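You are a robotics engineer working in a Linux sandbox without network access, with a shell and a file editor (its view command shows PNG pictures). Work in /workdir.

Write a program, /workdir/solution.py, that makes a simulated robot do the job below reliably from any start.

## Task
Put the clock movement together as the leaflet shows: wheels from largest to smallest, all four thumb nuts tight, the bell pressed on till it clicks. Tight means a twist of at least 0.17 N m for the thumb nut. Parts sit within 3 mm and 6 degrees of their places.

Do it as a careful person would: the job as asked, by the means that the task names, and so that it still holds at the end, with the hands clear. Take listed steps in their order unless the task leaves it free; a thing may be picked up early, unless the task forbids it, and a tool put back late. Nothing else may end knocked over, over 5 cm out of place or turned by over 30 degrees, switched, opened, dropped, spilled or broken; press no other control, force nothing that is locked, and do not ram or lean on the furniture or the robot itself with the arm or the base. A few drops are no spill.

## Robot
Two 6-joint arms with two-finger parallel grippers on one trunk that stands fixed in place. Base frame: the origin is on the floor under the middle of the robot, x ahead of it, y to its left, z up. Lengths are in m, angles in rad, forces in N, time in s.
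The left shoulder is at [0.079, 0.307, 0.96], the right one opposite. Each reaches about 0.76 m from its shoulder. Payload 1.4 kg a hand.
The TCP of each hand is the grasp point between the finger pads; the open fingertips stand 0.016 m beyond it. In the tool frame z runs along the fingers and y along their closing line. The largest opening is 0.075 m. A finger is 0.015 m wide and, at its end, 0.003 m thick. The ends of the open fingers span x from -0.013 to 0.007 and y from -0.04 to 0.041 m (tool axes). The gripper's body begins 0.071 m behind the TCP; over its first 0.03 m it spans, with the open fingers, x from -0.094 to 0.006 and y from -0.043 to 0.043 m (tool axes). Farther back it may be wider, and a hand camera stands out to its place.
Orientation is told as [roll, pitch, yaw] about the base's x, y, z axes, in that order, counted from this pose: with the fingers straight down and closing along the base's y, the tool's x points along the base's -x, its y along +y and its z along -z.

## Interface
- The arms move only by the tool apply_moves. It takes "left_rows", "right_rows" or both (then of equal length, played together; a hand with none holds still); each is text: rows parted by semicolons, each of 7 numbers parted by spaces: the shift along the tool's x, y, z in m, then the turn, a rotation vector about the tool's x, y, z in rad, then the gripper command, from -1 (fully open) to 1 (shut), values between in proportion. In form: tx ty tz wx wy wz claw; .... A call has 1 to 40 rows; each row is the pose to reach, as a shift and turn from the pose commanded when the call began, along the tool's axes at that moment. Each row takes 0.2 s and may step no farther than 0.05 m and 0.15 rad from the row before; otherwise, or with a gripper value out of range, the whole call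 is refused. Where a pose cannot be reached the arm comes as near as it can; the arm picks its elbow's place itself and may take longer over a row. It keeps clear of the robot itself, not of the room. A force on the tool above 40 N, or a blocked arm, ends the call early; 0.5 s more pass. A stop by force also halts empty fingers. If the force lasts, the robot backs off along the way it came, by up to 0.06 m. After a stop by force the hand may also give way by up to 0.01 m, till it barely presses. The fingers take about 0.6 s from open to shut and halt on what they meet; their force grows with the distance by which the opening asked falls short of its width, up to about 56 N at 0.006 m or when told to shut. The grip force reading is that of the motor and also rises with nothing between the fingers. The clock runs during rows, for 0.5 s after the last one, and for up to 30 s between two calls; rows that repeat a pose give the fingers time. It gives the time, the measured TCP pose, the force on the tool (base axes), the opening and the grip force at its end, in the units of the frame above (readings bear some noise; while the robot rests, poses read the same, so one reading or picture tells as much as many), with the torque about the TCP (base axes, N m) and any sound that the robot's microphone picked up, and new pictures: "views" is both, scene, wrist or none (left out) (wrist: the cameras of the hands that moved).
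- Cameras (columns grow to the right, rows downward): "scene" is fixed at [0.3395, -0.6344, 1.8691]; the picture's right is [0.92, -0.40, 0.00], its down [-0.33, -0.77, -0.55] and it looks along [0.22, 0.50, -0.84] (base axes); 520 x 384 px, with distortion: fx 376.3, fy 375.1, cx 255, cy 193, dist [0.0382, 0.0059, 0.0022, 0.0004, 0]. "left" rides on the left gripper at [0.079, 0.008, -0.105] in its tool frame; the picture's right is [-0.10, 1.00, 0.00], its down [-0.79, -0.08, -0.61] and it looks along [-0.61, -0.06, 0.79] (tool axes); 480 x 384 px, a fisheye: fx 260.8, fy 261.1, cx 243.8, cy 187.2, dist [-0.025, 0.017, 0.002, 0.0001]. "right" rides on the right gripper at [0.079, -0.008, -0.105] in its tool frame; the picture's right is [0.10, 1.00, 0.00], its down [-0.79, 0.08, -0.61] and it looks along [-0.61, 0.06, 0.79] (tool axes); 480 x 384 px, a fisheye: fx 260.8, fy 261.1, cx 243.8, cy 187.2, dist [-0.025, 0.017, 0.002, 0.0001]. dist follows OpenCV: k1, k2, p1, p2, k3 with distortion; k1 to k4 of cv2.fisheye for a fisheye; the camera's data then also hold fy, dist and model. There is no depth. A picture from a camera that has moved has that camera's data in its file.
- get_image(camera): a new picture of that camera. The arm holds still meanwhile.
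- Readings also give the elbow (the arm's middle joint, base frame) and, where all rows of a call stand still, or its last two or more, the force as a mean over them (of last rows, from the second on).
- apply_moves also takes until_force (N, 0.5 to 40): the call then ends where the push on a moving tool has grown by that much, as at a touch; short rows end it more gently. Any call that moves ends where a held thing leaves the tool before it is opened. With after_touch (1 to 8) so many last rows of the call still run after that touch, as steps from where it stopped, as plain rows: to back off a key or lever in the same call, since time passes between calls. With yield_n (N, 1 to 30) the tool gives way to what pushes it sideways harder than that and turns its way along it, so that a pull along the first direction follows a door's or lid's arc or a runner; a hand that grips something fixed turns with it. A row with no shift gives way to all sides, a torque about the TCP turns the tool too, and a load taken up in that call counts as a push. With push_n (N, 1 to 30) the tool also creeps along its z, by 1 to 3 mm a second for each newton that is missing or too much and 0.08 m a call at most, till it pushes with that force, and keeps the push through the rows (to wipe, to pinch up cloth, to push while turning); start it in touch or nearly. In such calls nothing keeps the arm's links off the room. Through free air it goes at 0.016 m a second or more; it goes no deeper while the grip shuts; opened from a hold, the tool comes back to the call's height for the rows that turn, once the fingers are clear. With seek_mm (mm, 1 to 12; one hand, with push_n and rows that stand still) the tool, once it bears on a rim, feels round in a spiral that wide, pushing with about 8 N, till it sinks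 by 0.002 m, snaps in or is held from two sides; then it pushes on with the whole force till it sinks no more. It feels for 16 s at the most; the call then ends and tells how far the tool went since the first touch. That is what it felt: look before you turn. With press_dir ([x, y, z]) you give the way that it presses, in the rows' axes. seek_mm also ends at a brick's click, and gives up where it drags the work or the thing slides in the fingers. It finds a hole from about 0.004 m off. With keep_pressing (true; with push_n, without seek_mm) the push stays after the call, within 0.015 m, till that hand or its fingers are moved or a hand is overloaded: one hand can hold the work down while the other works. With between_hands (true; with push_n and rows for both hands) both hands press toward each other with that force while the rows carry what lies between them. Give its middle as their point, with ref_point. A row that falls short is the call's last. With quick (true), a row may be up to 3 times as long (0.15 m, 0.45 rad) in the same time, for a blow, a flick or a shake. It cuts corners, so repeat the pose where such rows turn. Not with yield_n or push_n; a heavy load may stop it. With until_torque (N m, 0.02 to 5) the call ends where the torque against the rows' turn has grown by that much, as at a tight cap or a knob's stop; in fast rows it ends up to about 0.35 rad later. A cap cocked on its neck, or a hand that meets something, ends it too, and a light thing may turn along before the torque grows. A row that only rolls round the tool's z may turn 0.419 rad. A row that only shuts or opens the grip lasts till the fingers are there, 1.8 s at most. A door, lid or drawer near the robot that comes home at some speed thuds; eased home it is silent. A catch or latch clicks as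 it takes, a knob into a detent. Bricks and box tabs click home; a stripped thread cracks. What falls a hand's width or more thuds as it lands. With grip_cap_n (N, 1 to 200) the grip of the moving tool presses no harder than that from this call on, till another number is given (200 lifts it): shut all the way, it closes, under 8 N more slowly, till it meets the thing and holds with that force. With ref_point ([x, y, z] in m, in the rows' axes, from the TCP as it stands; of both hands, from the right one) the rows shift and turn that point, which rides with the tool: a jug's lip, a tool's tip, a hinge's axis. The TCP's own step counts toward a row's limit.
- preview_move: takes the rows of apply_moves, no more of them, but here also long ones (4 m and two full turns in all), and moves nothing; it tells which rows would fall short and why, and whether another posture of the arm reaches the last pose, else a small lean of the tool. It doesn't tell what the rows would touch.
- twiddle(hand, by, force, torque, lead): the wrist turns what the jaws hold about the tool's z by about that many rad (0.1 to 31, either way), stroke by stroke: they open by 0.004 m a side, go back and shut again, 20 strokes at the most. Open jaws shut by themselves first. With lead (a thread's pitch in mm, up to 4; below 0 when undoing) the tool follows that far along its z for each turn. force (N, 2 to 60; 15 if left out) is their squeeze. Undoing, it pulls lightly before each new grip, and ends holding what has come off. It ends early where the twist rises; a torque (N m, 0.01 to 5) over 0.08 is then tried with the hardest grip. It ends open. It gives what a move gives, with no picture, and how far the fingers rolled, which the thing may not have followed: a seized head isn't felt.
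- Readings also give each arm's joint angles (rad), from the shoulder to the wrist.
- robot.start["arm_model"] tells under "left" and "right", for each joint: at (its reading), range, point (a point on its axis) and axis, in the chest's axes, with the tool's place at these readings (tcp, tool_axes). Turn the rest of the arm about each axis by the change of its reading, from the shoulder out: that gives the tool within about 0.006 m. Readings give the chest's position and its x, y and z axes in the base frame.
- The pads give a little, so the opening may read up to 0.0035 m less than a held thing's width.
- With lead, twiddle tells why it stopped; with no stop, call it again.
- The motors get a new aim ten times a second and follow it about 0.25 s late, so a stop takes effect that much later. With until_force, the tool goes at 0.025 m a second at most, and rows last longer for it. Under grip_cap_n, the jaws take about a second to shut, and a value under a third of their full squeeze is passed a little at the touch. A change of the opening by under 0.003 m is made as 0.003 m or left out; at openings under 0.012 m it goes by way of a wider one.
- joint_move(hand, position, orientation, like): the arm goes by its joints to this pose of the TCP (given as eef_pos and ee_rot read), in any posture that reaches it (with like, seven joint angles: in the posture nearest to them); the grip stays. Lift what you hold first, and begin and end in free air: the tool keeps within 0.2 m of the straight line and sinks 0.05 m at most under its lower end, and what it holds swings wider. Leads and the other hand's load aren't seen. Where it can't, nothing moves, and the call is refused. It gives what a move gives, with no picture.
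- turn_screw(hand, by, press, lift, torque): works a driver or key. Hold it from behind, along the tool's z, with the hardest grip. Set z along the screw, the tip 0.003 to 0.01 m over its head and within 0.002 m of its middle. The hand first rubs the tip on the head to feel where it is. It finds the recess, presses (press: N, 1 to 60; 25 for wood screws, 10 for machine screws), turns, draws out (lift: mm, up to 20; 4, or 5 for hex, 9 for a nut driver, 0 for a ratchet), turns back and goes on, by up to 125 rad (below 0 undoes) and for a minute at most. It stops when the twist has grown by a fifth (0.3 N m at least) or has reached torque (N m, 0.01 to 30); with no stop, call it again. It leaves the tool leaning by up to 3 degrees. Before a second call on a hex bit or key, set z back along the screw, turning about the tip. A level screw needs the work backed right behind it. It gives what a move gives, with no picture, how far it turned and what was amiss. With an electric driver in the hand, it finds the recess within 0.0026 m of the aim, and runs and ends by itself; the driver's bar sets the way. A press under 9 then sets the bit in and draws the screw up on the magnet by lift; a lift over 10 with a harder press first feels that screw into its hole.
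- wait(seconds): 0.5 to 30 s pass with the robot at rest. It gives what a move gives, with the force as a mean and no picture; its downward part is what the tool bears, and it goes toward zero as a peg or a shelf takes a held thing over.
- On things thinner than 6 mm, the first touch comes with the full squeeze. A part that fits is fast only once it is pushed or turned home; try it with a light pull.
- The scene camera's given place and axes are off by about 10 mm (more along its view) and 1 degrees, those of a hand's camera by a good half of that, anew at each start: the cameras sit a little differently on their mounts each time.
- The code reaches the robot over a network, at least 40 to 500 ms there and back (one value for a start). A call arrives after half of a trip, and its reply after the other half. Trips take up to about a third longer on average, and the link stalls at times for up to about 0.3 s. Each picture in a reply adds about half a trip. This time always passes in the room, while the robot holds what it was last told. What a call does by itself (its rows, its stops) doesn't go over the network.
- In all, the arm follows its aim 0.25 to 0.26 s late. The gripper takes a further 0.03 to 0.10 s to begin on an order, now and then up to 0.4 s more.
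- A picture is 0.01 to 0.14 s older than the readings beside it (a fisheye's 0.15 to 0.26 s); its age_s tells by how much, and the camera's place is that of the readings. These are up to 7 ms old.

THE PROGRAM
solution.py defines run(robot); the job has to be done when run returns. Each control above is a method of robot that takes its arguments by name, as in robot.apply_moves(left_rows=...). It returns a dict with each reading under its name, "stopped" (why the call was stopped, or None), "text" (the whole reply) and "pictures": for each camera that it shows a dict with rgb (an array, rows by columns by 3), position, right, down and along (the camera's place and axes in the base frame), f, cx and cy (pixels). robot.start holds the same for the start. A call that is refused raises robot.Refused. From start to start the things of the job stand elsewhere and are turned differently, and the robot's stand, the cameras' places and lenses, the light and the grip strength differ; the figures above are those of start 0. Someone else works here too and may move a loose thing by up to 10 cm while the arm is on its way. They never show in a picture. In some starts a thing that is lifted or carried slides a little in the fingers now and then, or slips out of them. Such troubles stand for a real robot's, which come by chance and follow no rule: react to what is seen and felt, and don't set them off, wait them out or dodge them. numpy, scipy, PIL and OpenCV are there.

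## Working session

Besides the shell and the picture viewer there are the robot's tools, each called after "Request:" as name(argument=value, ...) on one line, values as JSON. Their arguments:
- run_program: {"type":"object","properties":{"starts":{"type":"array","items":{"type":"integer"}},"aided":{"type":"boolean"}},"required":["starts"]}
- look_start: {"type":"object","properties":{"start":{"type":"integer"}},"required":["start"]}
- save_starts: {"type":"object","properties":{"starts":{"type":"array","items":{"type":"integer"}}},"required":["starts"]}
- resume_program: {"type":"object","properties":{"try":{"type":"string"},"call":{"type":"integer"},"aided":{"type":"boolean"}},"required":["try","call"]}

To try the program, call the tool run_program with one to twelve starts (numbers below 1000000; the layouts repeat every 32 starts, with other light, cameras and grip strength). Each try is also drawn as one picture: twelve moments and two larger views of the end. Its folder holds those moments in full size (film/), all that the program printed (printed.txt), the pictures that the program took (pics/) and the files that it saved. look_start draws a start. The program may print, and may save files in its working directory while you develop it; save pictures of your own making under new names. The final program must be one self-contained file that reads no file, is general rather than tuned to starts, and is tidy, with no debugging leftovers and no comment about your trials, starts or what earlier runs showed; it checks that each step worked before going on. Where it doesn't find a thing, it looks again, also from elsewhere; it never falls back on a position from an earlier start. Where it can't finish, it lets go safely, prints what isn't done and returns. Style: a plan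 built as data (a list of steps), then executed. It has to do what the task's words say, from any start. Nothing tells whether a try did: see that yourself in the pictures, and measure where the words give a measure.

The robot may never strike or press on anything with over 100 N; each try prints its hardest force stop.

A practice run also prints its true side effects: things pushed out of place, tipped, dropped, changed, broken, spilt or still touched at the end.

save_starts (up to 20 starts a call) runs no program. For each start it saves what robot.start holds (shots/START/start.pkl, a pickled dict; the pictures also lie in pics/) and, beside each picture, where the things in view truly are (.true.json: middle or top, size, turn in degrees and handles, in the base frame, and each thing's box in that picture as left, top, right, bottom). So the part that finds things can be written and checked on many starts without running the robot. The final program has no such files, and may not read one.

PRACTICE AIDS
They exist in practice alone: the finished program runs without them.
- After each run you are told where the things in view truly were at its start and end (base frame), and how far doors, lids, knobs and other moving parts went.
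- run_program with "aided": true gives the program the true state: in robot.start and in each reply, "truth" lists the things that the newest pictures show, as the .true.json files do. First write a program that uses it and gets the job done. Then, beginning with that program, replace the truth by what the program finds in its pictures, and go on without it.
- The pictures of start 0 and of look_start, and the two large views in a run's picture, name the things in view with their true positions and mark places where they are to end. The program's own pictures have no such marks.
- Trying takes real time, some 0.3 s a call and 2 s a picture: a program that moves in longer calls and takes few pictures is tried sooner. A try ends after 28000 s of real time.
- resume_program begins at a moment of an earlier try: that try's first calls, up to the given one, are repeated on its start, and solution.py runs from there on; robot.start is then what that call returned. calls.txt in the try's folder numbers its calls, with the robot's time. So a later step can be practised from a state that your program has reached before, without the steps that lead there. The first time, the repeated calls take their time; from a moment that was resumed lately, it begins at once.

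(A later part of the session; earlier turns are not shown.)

```bash
cd /workdir; ls; ls src dev runs | head -100; wc -l src/* dev/*.py; cat src/10_math.py src/20_shapes.py
```

```text
dev
pics
runs
shots
solution.py
src
start0
tmp
dev:
arm0.py
ba0.py
ba1.py
ba2.py
ba3.py
build.sh
cam.py
core.py
crop.py
data.py
e1.py
e2.py
e3.py
e4.py
e5.py
explib.py
f1.py
fit0.py
kin.py
kin0.py
lay.py
mk.sh
mont.py
plot.py
t1.py
t2.py
t3.py
t4.py
t5.py
t6.py
t7.py
t8.py
t9.py
u1.py
u2.py
u3.py
u4.py
u5.py
v1.py
viz.py
x1.py
x2.py
x3.py
x4.py
x5.py
x6.py
x7.py
x8.py
xlib.py

runs:
003_start5
004_start0
005_start0
006_start0
006_start1
007_start1
007_start11
007_start13
007_start8
008_start1
008_start13
008_start31
009_start1
010_start12
010_start25
011_start12
011_start23
011_start24
011_start8
012_start24
013_start24
014_start24
015_start24
016_start20
016_start28
016_start30
017_start0
017_start10
017_start12
017_start15
017_start19
017_start2
017_start20
017_start26
017_start29
017_start3
017_start6
017_start7

src:
10_math.py
20_shapes.py
30_vision.py
40_belief.py
45_sight.py
50_arm.py
   122 src/10_math.py
   190 src/20_shapes.py
   153 src/30_vision.py
   138 src/40_belief.py
    48 src/45_sight.py
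   136 src/50_arm.py
    41 dev/arm0.py
    24 dev/ba0.py
    57 dev/ba1.py
    48 dev/ba2.py
    13 dev/ba3.py
    21 dev/cam.py
   787 dev/core.py
     8 dev/crop.py
    11 dev/data.py
    29 dev/e1.py
    21 dev/e2.py
    25 dev/e3.py
    34 dev/e4.py
    32 dev/e5.py
    30 dev/explib.py
    18 dev/f1.py
    82 dev/fit0.py
    52 dev/kin.py
    19 dev/kin0.py
    21 dev/lay.py
    11 dev/mont.py
    15 dev/plot.py
    13 dev/t1.py
    22 dev/t2.py
    25 dev/t3.py
    19 dev/t4.py
    26 dev/t5.py
    22 dev/t6.py
    11 dev/t7.py
    62 dev/t8.py
    18 dev/t9.py
    19 dev/u1.py
    10 dev/u2.py
    54 dev/u3.py
    21 dev/u4.py
     8 dev/u5.py
    14 dev/v1.py
    14 dev/viz.py
    24 dev/x1.py
    25 dev/x2.py
    10 dev/x3.py
     8 dev/x4.py
    27 dev/x5.py
    38 dev/x6.py
    56 dev/x7.py
    16 dev/x8.py
   177 dev/xlib.py
  2925 total
"""Puts the clock movement together.

The hand cameras fit outline models of the parts to their pictures. One Kalman filter holds the places of the parts
together with the errors of the arms' joint readings, so every move is aimed at what was last seen.
"""
import math
from dataclasses import dataclass, field

import cv2
import numpy as np
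from scipy.spatial.transform import Rotation

MM = 0.001
DEG = math.pi / 180
BENCH = 0.76
UP = np.array([0.0, 0.0, 1.0])


class Trouble(Exception):
    """A step did not work."""


# ---------------------------------------------------------------- poses (4 x 4 matrices)

def spin(vector):
    return cv2.Rodrigues(np.asarray(vector, float))[0]


def pose(place=(0, 0, 0), axes=None):
    out = np.eye(4)
    out[:3, 3] = place
    if axes is not None:
        out[:3, :3] = axes
    return out


def upright(x, y, z, yaw=0.0):
    return pose((x, y, z), spin(UP * yaw))


def inverse(a):
    return pose(-a[:3, :3].T @ a[:3, 3], a[:3, :3].T)


def nudged(a, step):
    """The pose after a shift and a turn along its own axes."""
    return a @ pose(step[:3], spin(step[3:]))


def step_between(a, b):
    turn = a[:3, :3].T @ b[:3, :3]
    sine = np.array([turn[2, 1] - turn[1, 2], turn[0, 2] - turn[2, 0], turn[1, 0] - turn[0, 1]]) / 2
    small = np.trace(turn) > 2.9999
    return np.r_[a[:3, :3].T @ (b[:3, 3] - a[:3, 3]), sine if small else Rotation.from_matrix(turn).as_rotvec()]


def shifted(a, by):
    return pose(a[:3, 3] + by, a[:3, :3])


def carried(a, points):
    return points @ a[:3, :3].T + a[:3, 3]


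def yaw_of(a):
    return math.atan2(a[1, 0], a[0, 0])


def wrapped(angle, period=2 * math.pi):
    return (angle + period / 2) % period - period / 2


def unit(vectors):
    return vectors / (np.linalg.norm(vectors, axis=-1, keepdims=True) + 1e-12)


def spread(flat, height, lean, yaw):
    """Standard deviations of a pose, given in mm and degrees."""
    return np.array([flat * MM, flat * MM, height * MM, lean * DEG, lean * DEG, yaw * DEG])


# ---------------------------------------------------------------- the arms' kinematics

DOWN = np.diag([-1.0, 1.0, -1.0])
SHOULDER = {'left': np.array([0.06, 0.3, 0.96]), 'right': np.array([0.06, -0.3, 0.96])}
JOINT_AXES = np.array([[0, 0, 1], [0, 1, 0], [0, 1, 0], [0, 1, 0], [1, 0, 0], [0, 0, 1]], float)
LINKS = np.array([[0.02, 0, 0], [0, 0, 0.264], [-0.06, 0, 0.245], [0, 0, 0.074], [0, 0, 0], [0.044, 0, 0.1663]])
JOINT_LOW = np.array([-2.58, -1.536, 0.035, -1.536, -1.536, -2.059])
JOINT_HIGH = np.array([2.58, 2.059, 3.054, 1.536, 1.536, 2.059])


def tool_pose(side, joints):
    place, axes = SHOULDER[side], np.eye(3)
    for angle, axis, link in zip(joints, JOINT_AXES, LINKS):
        axes = axes @ spin(axis * angle)
        place = place + axes @ link
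    return pose(place, axes)


def joints_for(side, tool):
    """The joint angles for a tool pose, and the length by which the arm could stretch farther."""
    axes = tool[:3, :3]
    wrist = tool[:3, 3] - axes @ LINKS[5] - SHOULDER[side]
    swing = math.atan2(wrist[1], wrist[0])
    local = spin(-UP * swing) @ axes
    pitch = math.atan2(local[0, 2], local[2, 2]) % (2 * math.pi)
    out = math.hypot(wrist[0], wrist[1]) - LINKS[0, 0] - LINKS[3, 2] * math.sin(pitch)
    rise = wrist[2] - LINKS[3, 2] * math.cos(pitch)
    upper, fore, span = LINKS[1, 2], math.hypot(LINKS[2, 0], LINKS[2, 2]), math.hypot(out, rise)
    bend = math.acos(min(1, max(-1, (span ** 2 - upper ** 2 - fore ** 2) / (2 * upper * fore))))
    shoulder = math.atan2(out, rise) - math.atan2(fore * math.sin(bend), upper + fore * math.cos(bend))
    elbow = bend + math.atan2(-LINKS[2, 0], LINKS[2, 2])
    joints = [swing, shoulder, elbow, pitch - shoulder - elbow, -math.asin(min(1, max(-1, local[1, 2]))),
              math.atan2(local[1, 0], local[1, 1])]
    return np.array(joints), upper + fore - span


def hand_pose(place, heading, tilt):
    """The tool at a place, its fingers closing level and leaning from straight down toward the heading."""
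    return pose(place, spin(UP * heading) @ spin((0, -tilt, 0)) @ DOWN)


# ---------------------------------------------------------------- shapes of the things (mm, from the middle of the foot)

# How the inside of an edge differs from its outside, as weights on the logarithms of red, green and blue.
DARK, SOOT, GREY, BLUE, BRASS, GREEN, COPPER, ANY = range(8)
TONES = np.array([[-.5, -.4, -.1], [-.9, 0, .25], [-.8, 0, .9], [0, -1, 1], [.2, .7, -.8], [-1, .7, .1], [.4, -.4, -.6]],
                 np.float32)


@dataclass
class Edge:
    points: np.ndarray
    along: np.ndarray
    inward: np.ndarray
    tone: int
    weight: float = 1.0
    bulge: float = 0.0
    facing: int = 0


@dataclass
class Solid:
    """An upright cylinder (depth None) or box."""
    radius: float
    low: float
    high: float
    at: tuple = (0, 0)
    depth: float = None

    def distance(self, points):
        x, y, z = np.moveaxis(points / MM, -1, 0)
        x, y = x - self.at[0], y - self.at[1]
        if self.depth is None:
            side = np.hypot(x, y) - self.radius
        else:
            side = np.maximum(abs(x) - self.radius, abs(y) - self.depth)
        return np.maximum(side, np.maximum(self.low - z, z - self.high)) * MM

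    def hides(self, eye, points):
        start, way = points / MM - [*self.at, 0], (eye - points) / MM + 1e-9
        ends = [((self.low - start[:, 2]) / way[:, 2], (self.high - start[:, 2]) / way[:, 2])]
        if self.depth is None:
            a, b = (way[:, :2] ** 2).sum(1), (way[:, :2] * start[:, :2]).sum(1)
            root = np.sqrt(np.maximum(0, b * b - a * ((start[:, :2] ** 2).sum(1) - self.radius ** 2)))
            ends.append(((-b - root) / a, (-b + root) / a))
        else:
            ends += [((-half - start[:, k]) / way[:, k], (half - start[:, k]) / way[:, k])
                     for k, half in enumerate((self.radius, self.depth))]
        enter, leave = np.min(ends, 1).max(0).clip(0), np.max(ends, 1).min(0).clip(None, 1)
        return (leave - enter) * np.linalg.norm(way, axis=1) > 1.0


def ring(radius, z, tone, at=(0, 0), weight=1.0, hollow=False, facing=0):
    """A level circle; with facing 1 only the half toward the eye counts, with -1 only the other."""
    count = int(np.clip(radius * 2.4, 8, 40))
    angles = np.arange(count) * 2 * math.pi / count
    out = np.c_[np.cos(angles), np.sin(angles), np.zeros(count)]
    return [Edge(out * radius + [*at, z], np.cross(UP, out) * 2 * math.pi * radius / count, out if hollow else -out, tone, weight,
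                 facing=facing)]


def line(a, b, inward, tone, weight=1.0, bulge=0.0, pitch=6):
    a, b = np.array(a, float), np.array(b, float)
    count = max(1, round(np.linalg.norm(b - a) / pitch))
    points = a + (b - a) * ((np.arange(count) + 0.5) / count)[:, None]
    return [Edge(points, np.tile((b - a) / count, (count, 1)), np.tile(inward, (count, 1)), tone, weight, bulge)]


def oblong(half_x, half_y, z, tone, at=(0, 0), weight=1.0, hollow=False):
    corners = np.array([[1, 1, 0], [-1, 1, 0], [-1, -1, 0], [1, -1, 0]]) * [half_x, half_y, 0] + [*at, z]
    sides = []
    for a, b in zip(corners, np.roll(corners, -1, 0)):
        way = unit(b - a)
        sides += line(a + 2 * way, b - 2 * way, np.cross(UP, way) * (-1 if hollow else 1), tone, weight)
    return [Edge(*(np.vstack([getattr(side, name) for side in sides]) for name in ('points', 'along', 'inward')), tone, weight)]


def rod(radius, low, high, tone, at=(0, 0), weight=1.0):
    """The two outlines of an upright cylinder; where they lie depends on the view."""
    left, right = (line((*at, low), (*at, high), np.array([side, 0, 0]), tone, pitch=4.5)[0] for side in (1, -1))
    return [Edge(*(np.vstack([getattr(left, name), getattr(right, name)]) for name in ('points', 'along', 'inward')),
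                 tone, weight, radius)]


def ball(radius, z, tone, at=(0, 0), weight=1.0):
    """The outline of a ball: a circle that faces the eye."""
    edge = ring(radius, z, tone)[0]
    return [Edge(np.tile([*at, z], (len(edge.points), 1)), edge.along, edge.inward, tone, weight, -radius)]


class Shape:
    def __init__(self, edges, solids, round_=True, needs=0.47):
        self.edges, self.solids, self.round, self.needs = edges, solids, round_, needs
        self.points, self.along = (np.vstack([getattr(edge, name) for edge in edges]) * MM for name in ('points', 'along'))
        self.inward = np.vstack([edge.inward for edge in edges]).astype(float)
        self.group = np.concatenate([[k] * len(edge.points) for k, edge in enumerate(edges)])
        self.tone, self.weight, self.bulge, self.facing = (np.array([getattr(edge, name) for edge in edges])[self.group]
                                                           for name in ('tone', 'weight', 'bulge', 'facing'))

    def seen_from(self, eye):
        """Points on the edges, the ways along and inward from them, and which of them are hidden by the thing itself."""
        along, inward = self.along.copy(), self.inward.copy()
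        view = unit(eye - self.points)
        side = unit(np.cross(UP, view))
        over = np.cross(view, side)
        curved, balls = self.bulge != 0, self.bulge < 0
        inward[curved] = (side * inward[:, :1] + over * inward[:, 1:2])[curved]
        along[balls] = (side * along[:, :1] + over * along[:, 1:2])[balls]
        points = self.points - inward * abs(self.bulge)[:, None] * MM
        return points, along, inward, self.hides(eye, points) | (self.facing * (inward * view).sum(1) > 0)

    def hides(self, eye, points):
        return np.any([solid.hides(eye, points) for solid in self.solids] + [np.zeros(len(points), bool)], 0)

    def distance(self, points):
        return np.min([solid.distance(points) for solid in self.solids], 0)


PLATE_TOP, PIN_TOP, STUD_TOP = 31, 64.5, 87
WHEEL_HEIGHT, HUB_RADIUS, PILLAR_HEIGHT, NUT_HEIGHT, NUT_RADIUS = 40, 7.1, 42, 14, 12.6
FRONT_SHEET, POST_TOP, POST_RADIUS, POST_PIN_TOP, BELL_HEIGHT = 3, 23, 6.5, 33, 28
BAIZE = 8
STUDS = [(60, 39), (-60, 39), (-60, -39), (60, -39)]
PINS = [(-35.9, -2), (-4.35, 10.6), (18.25, -9.7), (39.05, 6.5)]
WHEEL_PEGS = [(-28.1, 30.4), (-105.2, 30.4), (44.8, 30.4), (107.9, 30.4)]
PILLAR_PEGS = [(-85.1, -37.6), (-29.1, -37.6), (26.9, -37.6), (82.9, -37.6)]


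def wheel(radius, z, tone, edges=(), solids=()):
    top = ring(HUB_RADIUS, WHEEL_HEIGHT, GREY) + ring(1.6, WHEEL_HEIGHT, DARK, weight=3)
    return Shape(top + ring(radius, z, tone) + list(edges),
                 [Solid(HUB_RADIUS - 1.2, 0, WHEEL_HEIGHT - 0.2), Solid(radius - 1, z - 3, z - 0.3), *solids])


FOOT = ring(6.4, 1.6, DARK, facing=1)
BACK_PLATE = Shape(
    oblong(72.3, 51.5, PLATE_TOP, BRASS)
    + [edge for at in STUDS for edge in rod(3.05, 75, 84, GREY, at, 1.5) + ring(3.05, 74.2, GREY, at, 0.7, facing=1)
       + ring(2.6, 87.7, GREY, at, 0.7, facing=-1) + rod(2.5, PLATE_TOP + 2, 72, ANY, at, 0.2)]
    + [edge for at in PINS for edge in ball(2.05, 65.1, GREY, at, 1.2)],
    [Solid(82, 0, 24, depth=60), Solid(71.8, 0, PLATE_TOP - 0.3, depth=51)]
    + [Solid(2.2, 0, STUD_TOP, at) for at in STUDS] + [Solid(1.2, 0, PIN_TOP - 2, at) for at in PINS], False)
FRONT_PLATE = Shape(
    oblong(72.9, 51.6, FRONT_SHEET, BRASS)
    + [edge for x in (-32.3, 32.3) for edge in oblong(24.4, 27.9, FRONT_SHEET, BRASS, (x, 0), hollow=True)]
    + [edge for at in STUDS for edge in ring(2.9, FRONT_SHEET, DARK, at)]
    + rod(POST_RADIUS, FRONT_SHEET + 2, POST_TOP - 1, ANY, weight=0.4) + ball(2.5, 32.5, GREY),
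    [Solid(71.5, 0, FRONT_SHEET - 0.3, (0, y), 11) for y in (-39.7, 39.7)]
    + [Solid(6.5, 0, FRONT_SHEET - 0.3, (x, 0), 28) for x in (-65, 0, 65)]
    + [Solid(POST_RADIUS - 0.5, 0, POST_TOP), Solid(1.8, 0, POST_PIN_TOP - 3)], False)
TRAY = Shape(oblong(123.1, 54.7, BAIZE, GREEN), [Solid(128, 0, BAIZE - 0.3, depth=60)], False, 0.6)
WHEELS = [wheel(25.4, 4.6, BRASS, ring(21.7, 17.2, BRASS), [Solid(21.2, 0, 16.9)]),
          wheel(23, 20.1, BRASS, ring(15.6, 20.1, BRASS, hollow=True)),
          wheel(18.3, 23.1, BRASS, ring(12, 23.1, BRASS, hollow=True) + FOOT),
          wheel(13.2, 27.4, GREY, ring(8.7, 27.4, GREY, hollow=True, weight=0.5) + FOOT)]
PILLAR = Shape(ring(7.8, 42.3, BLUE, facing=-1) + ring(3.25, 41, DARK) + ring(7.6, 0.5, DARK, facing=1)
               + rod(5.7, 10, 14, DARK) + rod(6.6, 19, 23, DARK) + rod(5.7, 28, 32, DARK),
               [Solid(5.3, 0, 40.5), Solid(7.2, 0, 3), Solid(7.2, 38, 40.5)])
NUT = Shape(ring(NUT_RADIUS, NUT_HEIGHT, GREY) + ring(2.6, NUT_HEIGHT, DARK, weight=2), [Solid(NUT_RADIUS - 0.5, 0, NUT_HEIGHT - 0.2)])
BELL = Shape(ring(21.8, 0.7, COPPER) + ring(7.5, 25.4, ANY, weight=0.5), [Solid(21, 1, 4), Solid(17, 0, 10), Solid(6, 0, BELL_HEIGHT - 3.5)])

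# A finger's outline in the tool frame, y counted from its pad: the back edge, the end, then the outer edge.
FINGER = np.array([[-62.5, 3, -50], [-9.1, -0.2, 12.4], [5.3, 0.15, 16], [5.4, 2.85, 16], [6.2, 7.5, -12.1], [6.3, 23.4, -50]])
FINGER_PARTS = [np.vstack([FINGER[1:5], [[-30, 1, -12], [6.2, 0, -12]]]),
                np.vstack([FINGER[[0, 4, 5]], [[-30, 1, -12], [6.2, 0, -12], [6.3, 2, -62], [6.3, 24, -62]]])]


def hand_points(opening):
    """Points on the fingers, on the gripper's body and round the camera, in the tool frame."""
    finger = []
    for z in (16, 12, 8, 4, 0, -5, -10, -16, -23, -31, -40, -50, -60):
        rear, thick = np.interp(z, (-60, 12.4, 16), (-71, -9.1, 3)), np.interp(z, (-60, -50, -12, 16), (24, 23.4, 7.5, 2.9))
        for part in np.linspace(0, 1, 3 + int((6 - rear) / 5)):
            finger += [(6 + (rear - 6) * part, y, z) for y in (0, thick + (3 - thick) * part)]
    finger = np.array(finger) + [0, opening / MM / 2, 0]
    body = [(x, y, z) for x in np.linspace(-94, 6, 8) for y in np.linspace(-43, 43, 7) for z in (-71, -100)]
    camera = [(79 + x, y, -105 + z) for x in (-22, 0, 22) for y in (-30, -10, 10, 30) for z in (-22, 0, 16)]
    return np.vstack([finger, finger * [1, -1, 1], body, camera]) * MM


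def fingers(opening):
    edges = []
    for side in (1, -1):
        corners = (FINGER + [0, opening / MM / 2, 0]) * [1, side, 1]
        parts = [(0.25, 0.95, (1, side, -1)), (0.1, 0.9, (0, side, -1)), (0.1, 0.9, (-1, 0, -1)),
                 (0.05, 0.95, (0, -side, 0)), (0.05, 0.75, (0, -side, 0))]
        for a, b, (first, last, inward) in zip(corners, corners[1:], parts):
            edges += line(a + (b - a) * first, a + (b - a) * last, unit(np.array(inward, float)), SOOT, pitch=4)
    return Shape(edges, [], False)
```

```bash
cd /workdir; cat src/30_vision.py src/40_belief.py src/45_sight.py
```

```text
# ---------------------------------------------------------------- fitting shapes to pictures

@dataclass
class Fit:
    """Where a shape lies in a camera's frame, and what its edges alone tell about a further step from there."""
    pose: np.ndarray
    information: np.ndarray
    pull: np.ndarray
    score: float
    shown: float
    detail: dict = field(default_factory=dict)
    good: bool = False


class Picture:
    EDGE = 0.03

    def __init__(self, data):
        self.focal, self.centre = np.array([data['f'], data['fy']]), np.array([data['cx'], data['cy']])
        self.bend = np.array(data['dist'])
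        self.rgb = np.asarray(data['rgb'], np.float32)
        self.size = np.array(self.rgb.shape[1::-1])
        level = np.median(self.rgb[10:160].mean(2))
        self.colours = np.log(cv2.GaussianBlur(self.rgb, (0, 0), 0.6) + 0.2 * level + 3)
        self.blind = np.zeros(self.rgb.shape[:2], np.uint8)
        self.slopes = {}

    def pixels(self, points):
        radius = np.hypot(points[..., 0], points[..., 1]) + 1e-12
        angle = np.arctan2(radius, points[..., 2])
        scale = angle * np.polyval([*self.bend[::-1], 1], angle * angle) / radius
        return points[..., :2] * scale[..., None] * self.focal + self.centre

    def cover(self, points):
        """Marks the hull of these points as hidden."""
        hull = cv2.convexHull(self.pixels(points).clip(-2000, 2000).round().astype(np.int32))
        cv2.fillConvexPoly(self.blind, hull, 1)
        cv2.polylines(self.blind, [hull], True, 1, 4)

    def shows(self, pixels):
        inside = ((pixels > 3) & (pixels < self.size - 4)).all(-1)
        at = (pixels * inside[..., None]).round().astype(int)
        return inside & (self.blind[at[..., 1], at[..., 0]] == 0)

    def slope(self, blur):
        """The gradient of the colours, by rows, columns, direction and colour."""
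        if blur not in self.slopes:
            soft = cv2.GaussianBlur(self.colours, (0, 0), blur)
            self.slopes[blur] = np.stack([cv2.Sobel(soft, cv2.CV_32F, *order) for order in ((1, 0), (0, 1))], 2) * (blur + 1) / 16
        return self.slopes[blur]

    @staticmethod
    def toned(rise, tones):
        signed = (rise * TONES[np.minimum(tones, ANY - 1)]).sum(-1)
        return np.where(tones == ANY, np.linalg.norm(rise, axis=-1) * 0.5, signed)

    def trace(self, shape, at, screens):
        """The shape's edges in the picture: where they are, how they run and how a step of the shape moves them."""
        eye = inverse(at)[:3, 3]
        points, along, inward, hidden = shape.seen_from(eye)
        seen = carried(at, points)
        for other, place in screens:
            local = inverse(place)
            hidden |= other.hides(local[:3, 3], carried(local, seen))
        pixels = self.pixels(seen)
        moves = np.stack([(self.pixels(seen + 1e-5 * axis) - pixels) / 1e-5 for axis in at[:3, :3].T], -1)
        along = np.einsum('nij,nj->ni', moves, along)
        normal = unit(along[:, ::-1] * [1, -1])
        normal *= np.sign(np.einsum('ni,nij,nj->n', normal, moves, inward))[:, None]
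        moves = np.concatenate([moves, np.cross(points[:, None], moves)], -1)
        weight = shape.weight * (~hidden & self.shows(pixels)) * np.minimum(1, np.linalg.norm(along, axis=1) / 2 + 0.3)
        return pixels, along, normal, moves, weight

    def edges_near(self, pixels, along, normal, tones, reach):
        """For each point the way along its normal to the best edge of its tone, and that edge's strength."""
        ways = np.arange(-reach - 1.5, reach + 1.6, 0.5)
        grid = (pixels[:, None, None] + np.linspace(-0.4, 0.4, 5)[:, None, None] * along[:, None, None]
                + ways[:, None] * normal[:, None, None]).reshape(-1, len(ways), 2).astype(np.float32)
        values = cv2.remap(self.colours, grid, None, cv2.INTER_CUBIC, borderMode=cv2.BORDER_REPLICATE)
        values = values.reshape(len(pixels), 5, len(ways), 3).mean(1)
        rise, ways = self.toned(values[:, 4:] - values[:, :-4], tones[:, None]) / 2, ways[2:-2]
        before, here, after = rise[:, :-2], rise[:, 1:-1], rise[:, 2:]
        worth = np.where((here >= before) & (here > after), here, 0).clip(0) * np.exp(-(ways[1:-1] / reach) ** 2)
        best = (np.arange(len(pixels)), worth.argmax(1))
        fine = (before[best] - after[best]) / np.minimum(before[best] - 2 * here[best] + after[best], -1e-6) / 4
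        return ways[1:-1][best[1]] + fine.clip(-0.25, 0.25), np.where(worth[best] > 0, here[best], 0)

    def guesses(self, shape, at, covariance, screens):
        """The steps, among many that the covariance allows, after which the shape lies best on edges."""
        pixels, _, normal, moves, weight = self.trace(shape, at, screens)
        use = np.flatnonzero(weight > 0)
        if len(use) < 6:
            return [np.zeros(6)]
        use = use[::max(1, len(use) // 70)]
        root = np.linalg.cholesky(covariance)
        across = np.einsum('ni,nij->nj', normal[use], moves[use]) @ root
        _, sizes, axes = np.linalg.svd(across / math.sqrt(len(use)), full_matrices=False)
        if sizes[0] < 0.7:
            return [np.zeros(6)]
        blur = 1.0 if sizes[0] < 4 or shape.round else 2.0
        while True:
            ticks = [np.arange(-count, count + 1) * blur / size for size in sizes[:4] for count in [int(3 * size / blur)]]
            if np.prod([len(tick) for tick in ticks]) < 30000:
                break
            blur += 0.5
        tries = np.stack(np.meshgrid(*ticks), -1).reshape(-1, 4)
        tries = tries[(tries ** 2).sum(1) < 11]
        steps = tries @ axes[:4] @ root.T
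        where = (pixels[use] + np.einsum('nij,kj->kni', moves[use], steps)).round().astype(int).clip(0, self.size - 1)
        rise = np.einsum('knic,ni->knc', self.slope(blur)[where[..., 1], where[..., 0]], normal[use].astype(np.float32))
        strength = self.toned(rise, shape.tone[use]).clip(0) * (self.blind[where[..., 1], where[..., 0]] == 0)
        scores = (strength / (strength + 1.5 * self.EDGE)) @ weight[use] / weight[use].sum() - 0.004 * (tries ** 2).sum(1)
        found = []
        while len(found) < 4 and scores.max() > (0.75 * found[0][0] if found else -1):
            best = scores.argmax()
            found.append((scores[best], steps[best]))
            scores[np.linalg.norm((tries - tries[best]) * sizes[:4], axis=1) < 2.5 * blur] = -2
        return [step for _, step in found]

    def refine(self, shape, expected, covariance, step, screens, reaches):
        groups = np.eye(len(shape.edges))[shape.group]
        belief = np.diag(np.r_[np.zeros(6), np.full(len(shape.edges), 0.3 ** -2)])
        prior = np.linalg.inv(covariance)
        for reach in reaches:
            at = nudged(expected, step)
            pixels, along, normal, moves, weight = self.trace(shape, at, screens)
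            way, strength = self.edges_near(pixels, along, normal, shape.tone, reach)
            sure = strength ** 2 / (strength ** 2 + self.EDGE ** 2)
            rows = np.hstack([np.einsum('ni,nij->nj', normal, moves), groups])
            miss = way
            for _ in range(3):
                trust = 2.5 * weight * sure / (1 + (miss / (reach / 3)) ** 2)
                information, pull = rows.T @ (rows * trust[:, None]) + belief, rows.T @ (trust * way)
                whole = information.copy()
                whole[:6, :6] += prior
                change = np.linalg.solve(whole, pull - np.r_[prior @ step, np.zeros(len(shape.edges))])
                miss = way - rows @ change
            step = step + change[:6]
        coupling = information[:6, 6:] @ np.linalg.inv(information[6:, 6:])
        agrees = sure * np.exp(-(miss / 1.0) ** 2)
        return Fit(at, information[:6, :6] - coupling @ information[6:, :6], pull[:6] - coupling @ pull[6:],
                   (agrees @ weight) / (weight.sum() + 2), weight.sum() / shape.weight.sum(),
                   dict(pixels=pixels, normal=normal, moves=moves, weight=weight, way=way, trust=trust, agrees=agrees,
                        surprise=step @ prior @ step))

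    def fit(self, shape, expected, covariance, screens=()):
        covariance = covariance + np.eye(6) * 1e-10
        reaches = (3, 2, 2) if shape.round else (6, 4, 3, 2, 2)
        fits = [self.refine(shape, expected, covariance, step, screens, reaches)
                for step in self.guesses(shape, expected, covariance, screens)]
        return max(fits, key=lambda fit: fit.score - 0.004 * fit.detail['surprise'])


# ---------------------------------------------------------------- what is known, and how well

class Unknown:
    """A pose, or six joint offsets, that the filter estimates."""

    def __init__(self, value, slot):
        self.value, self.slot = value, slot

    def moved(self, start, step):
        self.value = start + step if start.ndim == 1 else nudged(start, step)


class Filter:
    def __init__(self):
        self.unknowns, self.covariance = [], np.zeros((0, 0))

    def add(self, value, sigma):
        size = len(self.covariance)
        self.unknowns.append(Unknown(value, slice(size, size + 6)))
        self.covariance = np.pad(self.covariance, (0, 6))
        self.loosen(self.unknowns[-1], sigma)
        return self.unknowns[-1]

    def loosen(self, unknown, sigma):
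        self.covariance[unknown.slot, unknown.slot] += np.diag(sigma ** 2) if sigma.ndim == 1 else sigma

    def reset(self, unknown, value, sigma):
        unknown.value = value
        self.covariance[unknown.slot] = self.covariance[:, unknown.slot] = 0
        self.loosen(unknown, sigma)

    def linearise(self, predict, unknowns):
        expected, slopes = predict(), np.zeros((6, len(self.covariance)))
        for unknown in unknowns:
            value = unknown.value
            for k, step in enumerate(np.eye(6) * 1e-5):
                unknown.moved(value, step)
                slopes[:, unknown.slot.start + k] = step_between(expected, predict()) / 1e-5
            unknown.value = value
        return expected, slopes

    def expect(self, predict, unknowns):
        expected, slopes = self.linearise(predict, unknowns)
        return expected, slopes @ self.covariance @ slopes.T

    def absorb(self, predict, unknowns, fit):
        starts, change = [unknown.value for unknown in self.unknowns], np.zeros(len(self.covariance))
        for _ in range(3):
            expected, slopes = self.linearise(predict, unknowns)
            shared = self.covariance @ slopes.T
            gain = shared @ np.linalg.inv(np.eye(6) + fit.information @ slopes @ shared)
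            before, change = change, gain @ (fit.pull + fit.information @ (step_between(expected, fit.pose) + slopes @ change))
            for unknown, start in zip(self.unknowns, starts):
                unknown.moved(start, change[unknown.slot])
            if abs(change - before).max() < 0.005:
                break
        self.covariance -= gain @ fit.information @ shared.T
        self.covariance = (self.covariance + self.covariance.T) / 2


class Thing:
    """A part; its place is counted from what bears it: another thing, an arm, or (None) the base frame."""

    def __init__(self, belief, name, shape):
        self.belief, self.name, self.shape = belief, name, shape
        self.local, self.bearer, self.known = belief.add(np.eye(4), np.zeros(6)), None, False

    def put(self, bearer, local, sigma):
        self.bearer, self.known = bearer, True
        self.belief.reset(self.local, local, sigma)

    @property
    def pose(self):
        return self.bearer.pose @ self.local.value if self.bearer else self.local.value

    @property
    def place(self):
        return self.pose[:3, 3]

    @property
    def unknowns(self):
        return [self.local] + (self.bearer.unknowns if self.bearer else [])


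class Limb:
    """Where a tool and its camera truly are, given the joint readings."""
    PLAY = spread(0.9, 0.9, 0.25, 0.25)

    def __init__(self, belief, side, reply):
        self.belief, self.side = belief, side
        self.offsets = belief.add(np.zeros(6), np.array([1.2, 1.5, 1.5, 2.5, 2.5, 2.5]) * DEG)
        self.play = belief.add(np.eye(4), self.PLAY)
        self.read(reply)
        data = reply['pictures'][side]
        left, _, right = np.linalg.svd(np.array([data['right'], data['down'], data['along']]).T)
        self.mount = belief.add(inverse(tool_pose(side, self.joints)) @ pose(data['position'], left @ right), spread(4, 9, 0.5, 0.5))

    def read(self, reply):
        axes = Rotation.from_euler('xyz', reply[self.side + '_ee_rot']).as_matrix() @ DOWN
        self.joints = joints_for(self.side, pose(reply[self.side + '_eef_pos'], axes))[0]
        self.opening = reply[self.side + '_opening']

    @property
    def pose(self):
        return tool_pose(self.side, self.joints + self.offsets.value) @ self.play.value

    @property
    def unknowns(self):
        return [self.offsets, self.play]

    @property
    def camera(self):
        return self.pose @ self.mount.value

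    def fit_mount(self, data):
        """Finds the camera's place on the hand from the outline of the fingers."""
        question = (lambda: inverse(self.mount.value), [self.mount])
        fit = Picture(data).fit(fingers(self.opening), *self.belief.expect(*question))
        if fit.score > 0.55:
            self.belief.absorb(*question, fit)
        return fit.score > 0.55

    def picture(self, data):
        """A new picture, with the hand blanked out; the joints' play is found anew with each."""
        self.belief.reset(self.play, np.eye(4), self.PLAY)
        self.belief.loosen(self.offsets, np.full(6, 0.03 * DEG))
        picture, to_camera = Picture(data), inverse(self.mount.value)
        for side in (1, -1):
            for part in FINGER_PARTS:
                picture.cover(carried(to_camera, (part * MM + [0, self.opening / 2, 0]) * [1, side, 1]))
        picture.blind[295:] = 1
        return picture

    def question(self, thing):
        """The thing's pose in this camera, and the unknowns on which it depends."""
        return lambda: inverse(self.camera) @ thing.pose, list(dict.fromkeys([self.mount, *self.unknowns, *thing.unknowns]))


class Look:
    """One picture of one hand, used to update what is known."""

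    def __init__(self, limb, data, things):
        self.limb, self.belief, self.things = limb, limb.belief, things
        self.picture = limb.picture(data)
        self.fits = {}

    def screens(self, thing):
        """The other things that may stand between the camera and this one."""
        camera, far = self.limb.camera, np.linalg.norm(thing.place - self.limb.camera[:3, 3])
        return [(other.shape, inverse(camera) @ other.pose) for other in self.things
                if other is not thing and other.known and np.linalg.norm(other.place - camera[:3, 3]) < far + 0.1
                and np.linalg.norm(other.place - thing.place) < 0.25]

    def shown(self, thing):
        at = inverse(self.limb.camera) @ thing.pose
        if not thing.known or at[2, 3] < 0.02 or np.linalg.norm(at[:3, 3]) > (0.33 if thing.shape.round else 0.42):
            return 0
        return self.picture.trace(thing.shape, at, self.screens(thing))[-1].sum() / thing.shape.weight.sum()

    def try_fit(self, thing, doubt=None):
        expected, covariance = self.belief.expect(*self.limb.question(thing))
        if doubt is not None:
            covariance = covariance + np.diag(doubt ** 2)
        fit = self.picture.fit(thing.shape, expected, covariance, self.screens(thing))
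        vague = math.sqrt(covariance[0, 0] + covariance[1, 1]) > 4 * MM
        fit.good = fit.score > thing.shape.needs + 0.07 * vague and fit.shown > (0.5 if vague else 0.25)
        return fit

    def see(self, thing, doubt=None):
        """Finds the thing where it is expected or, failing that, within the doubt; tells whether it did."""
        if self.shown(thing) < 0.25:
            return False
        fit = self.try_fit(thing)
        if doubt is not None and fit.score < thing.shape.needs + 0.15:
            other = self.try_fit(thing, doubt)
            if other.good and other.score > fit.score + 0.06:
                fit = other
                self.belief.loosen(thing.local, doubt)
                if not thing.shape.round:
                    self.belief.loosen(self.limb.offsets, np.full(6, 0.5 * DEG))
        self.fits[thing] = fit
        if fit.good:
            self.belief.absorb(*self.limb.question(thing), fit)
        return fit.good
```

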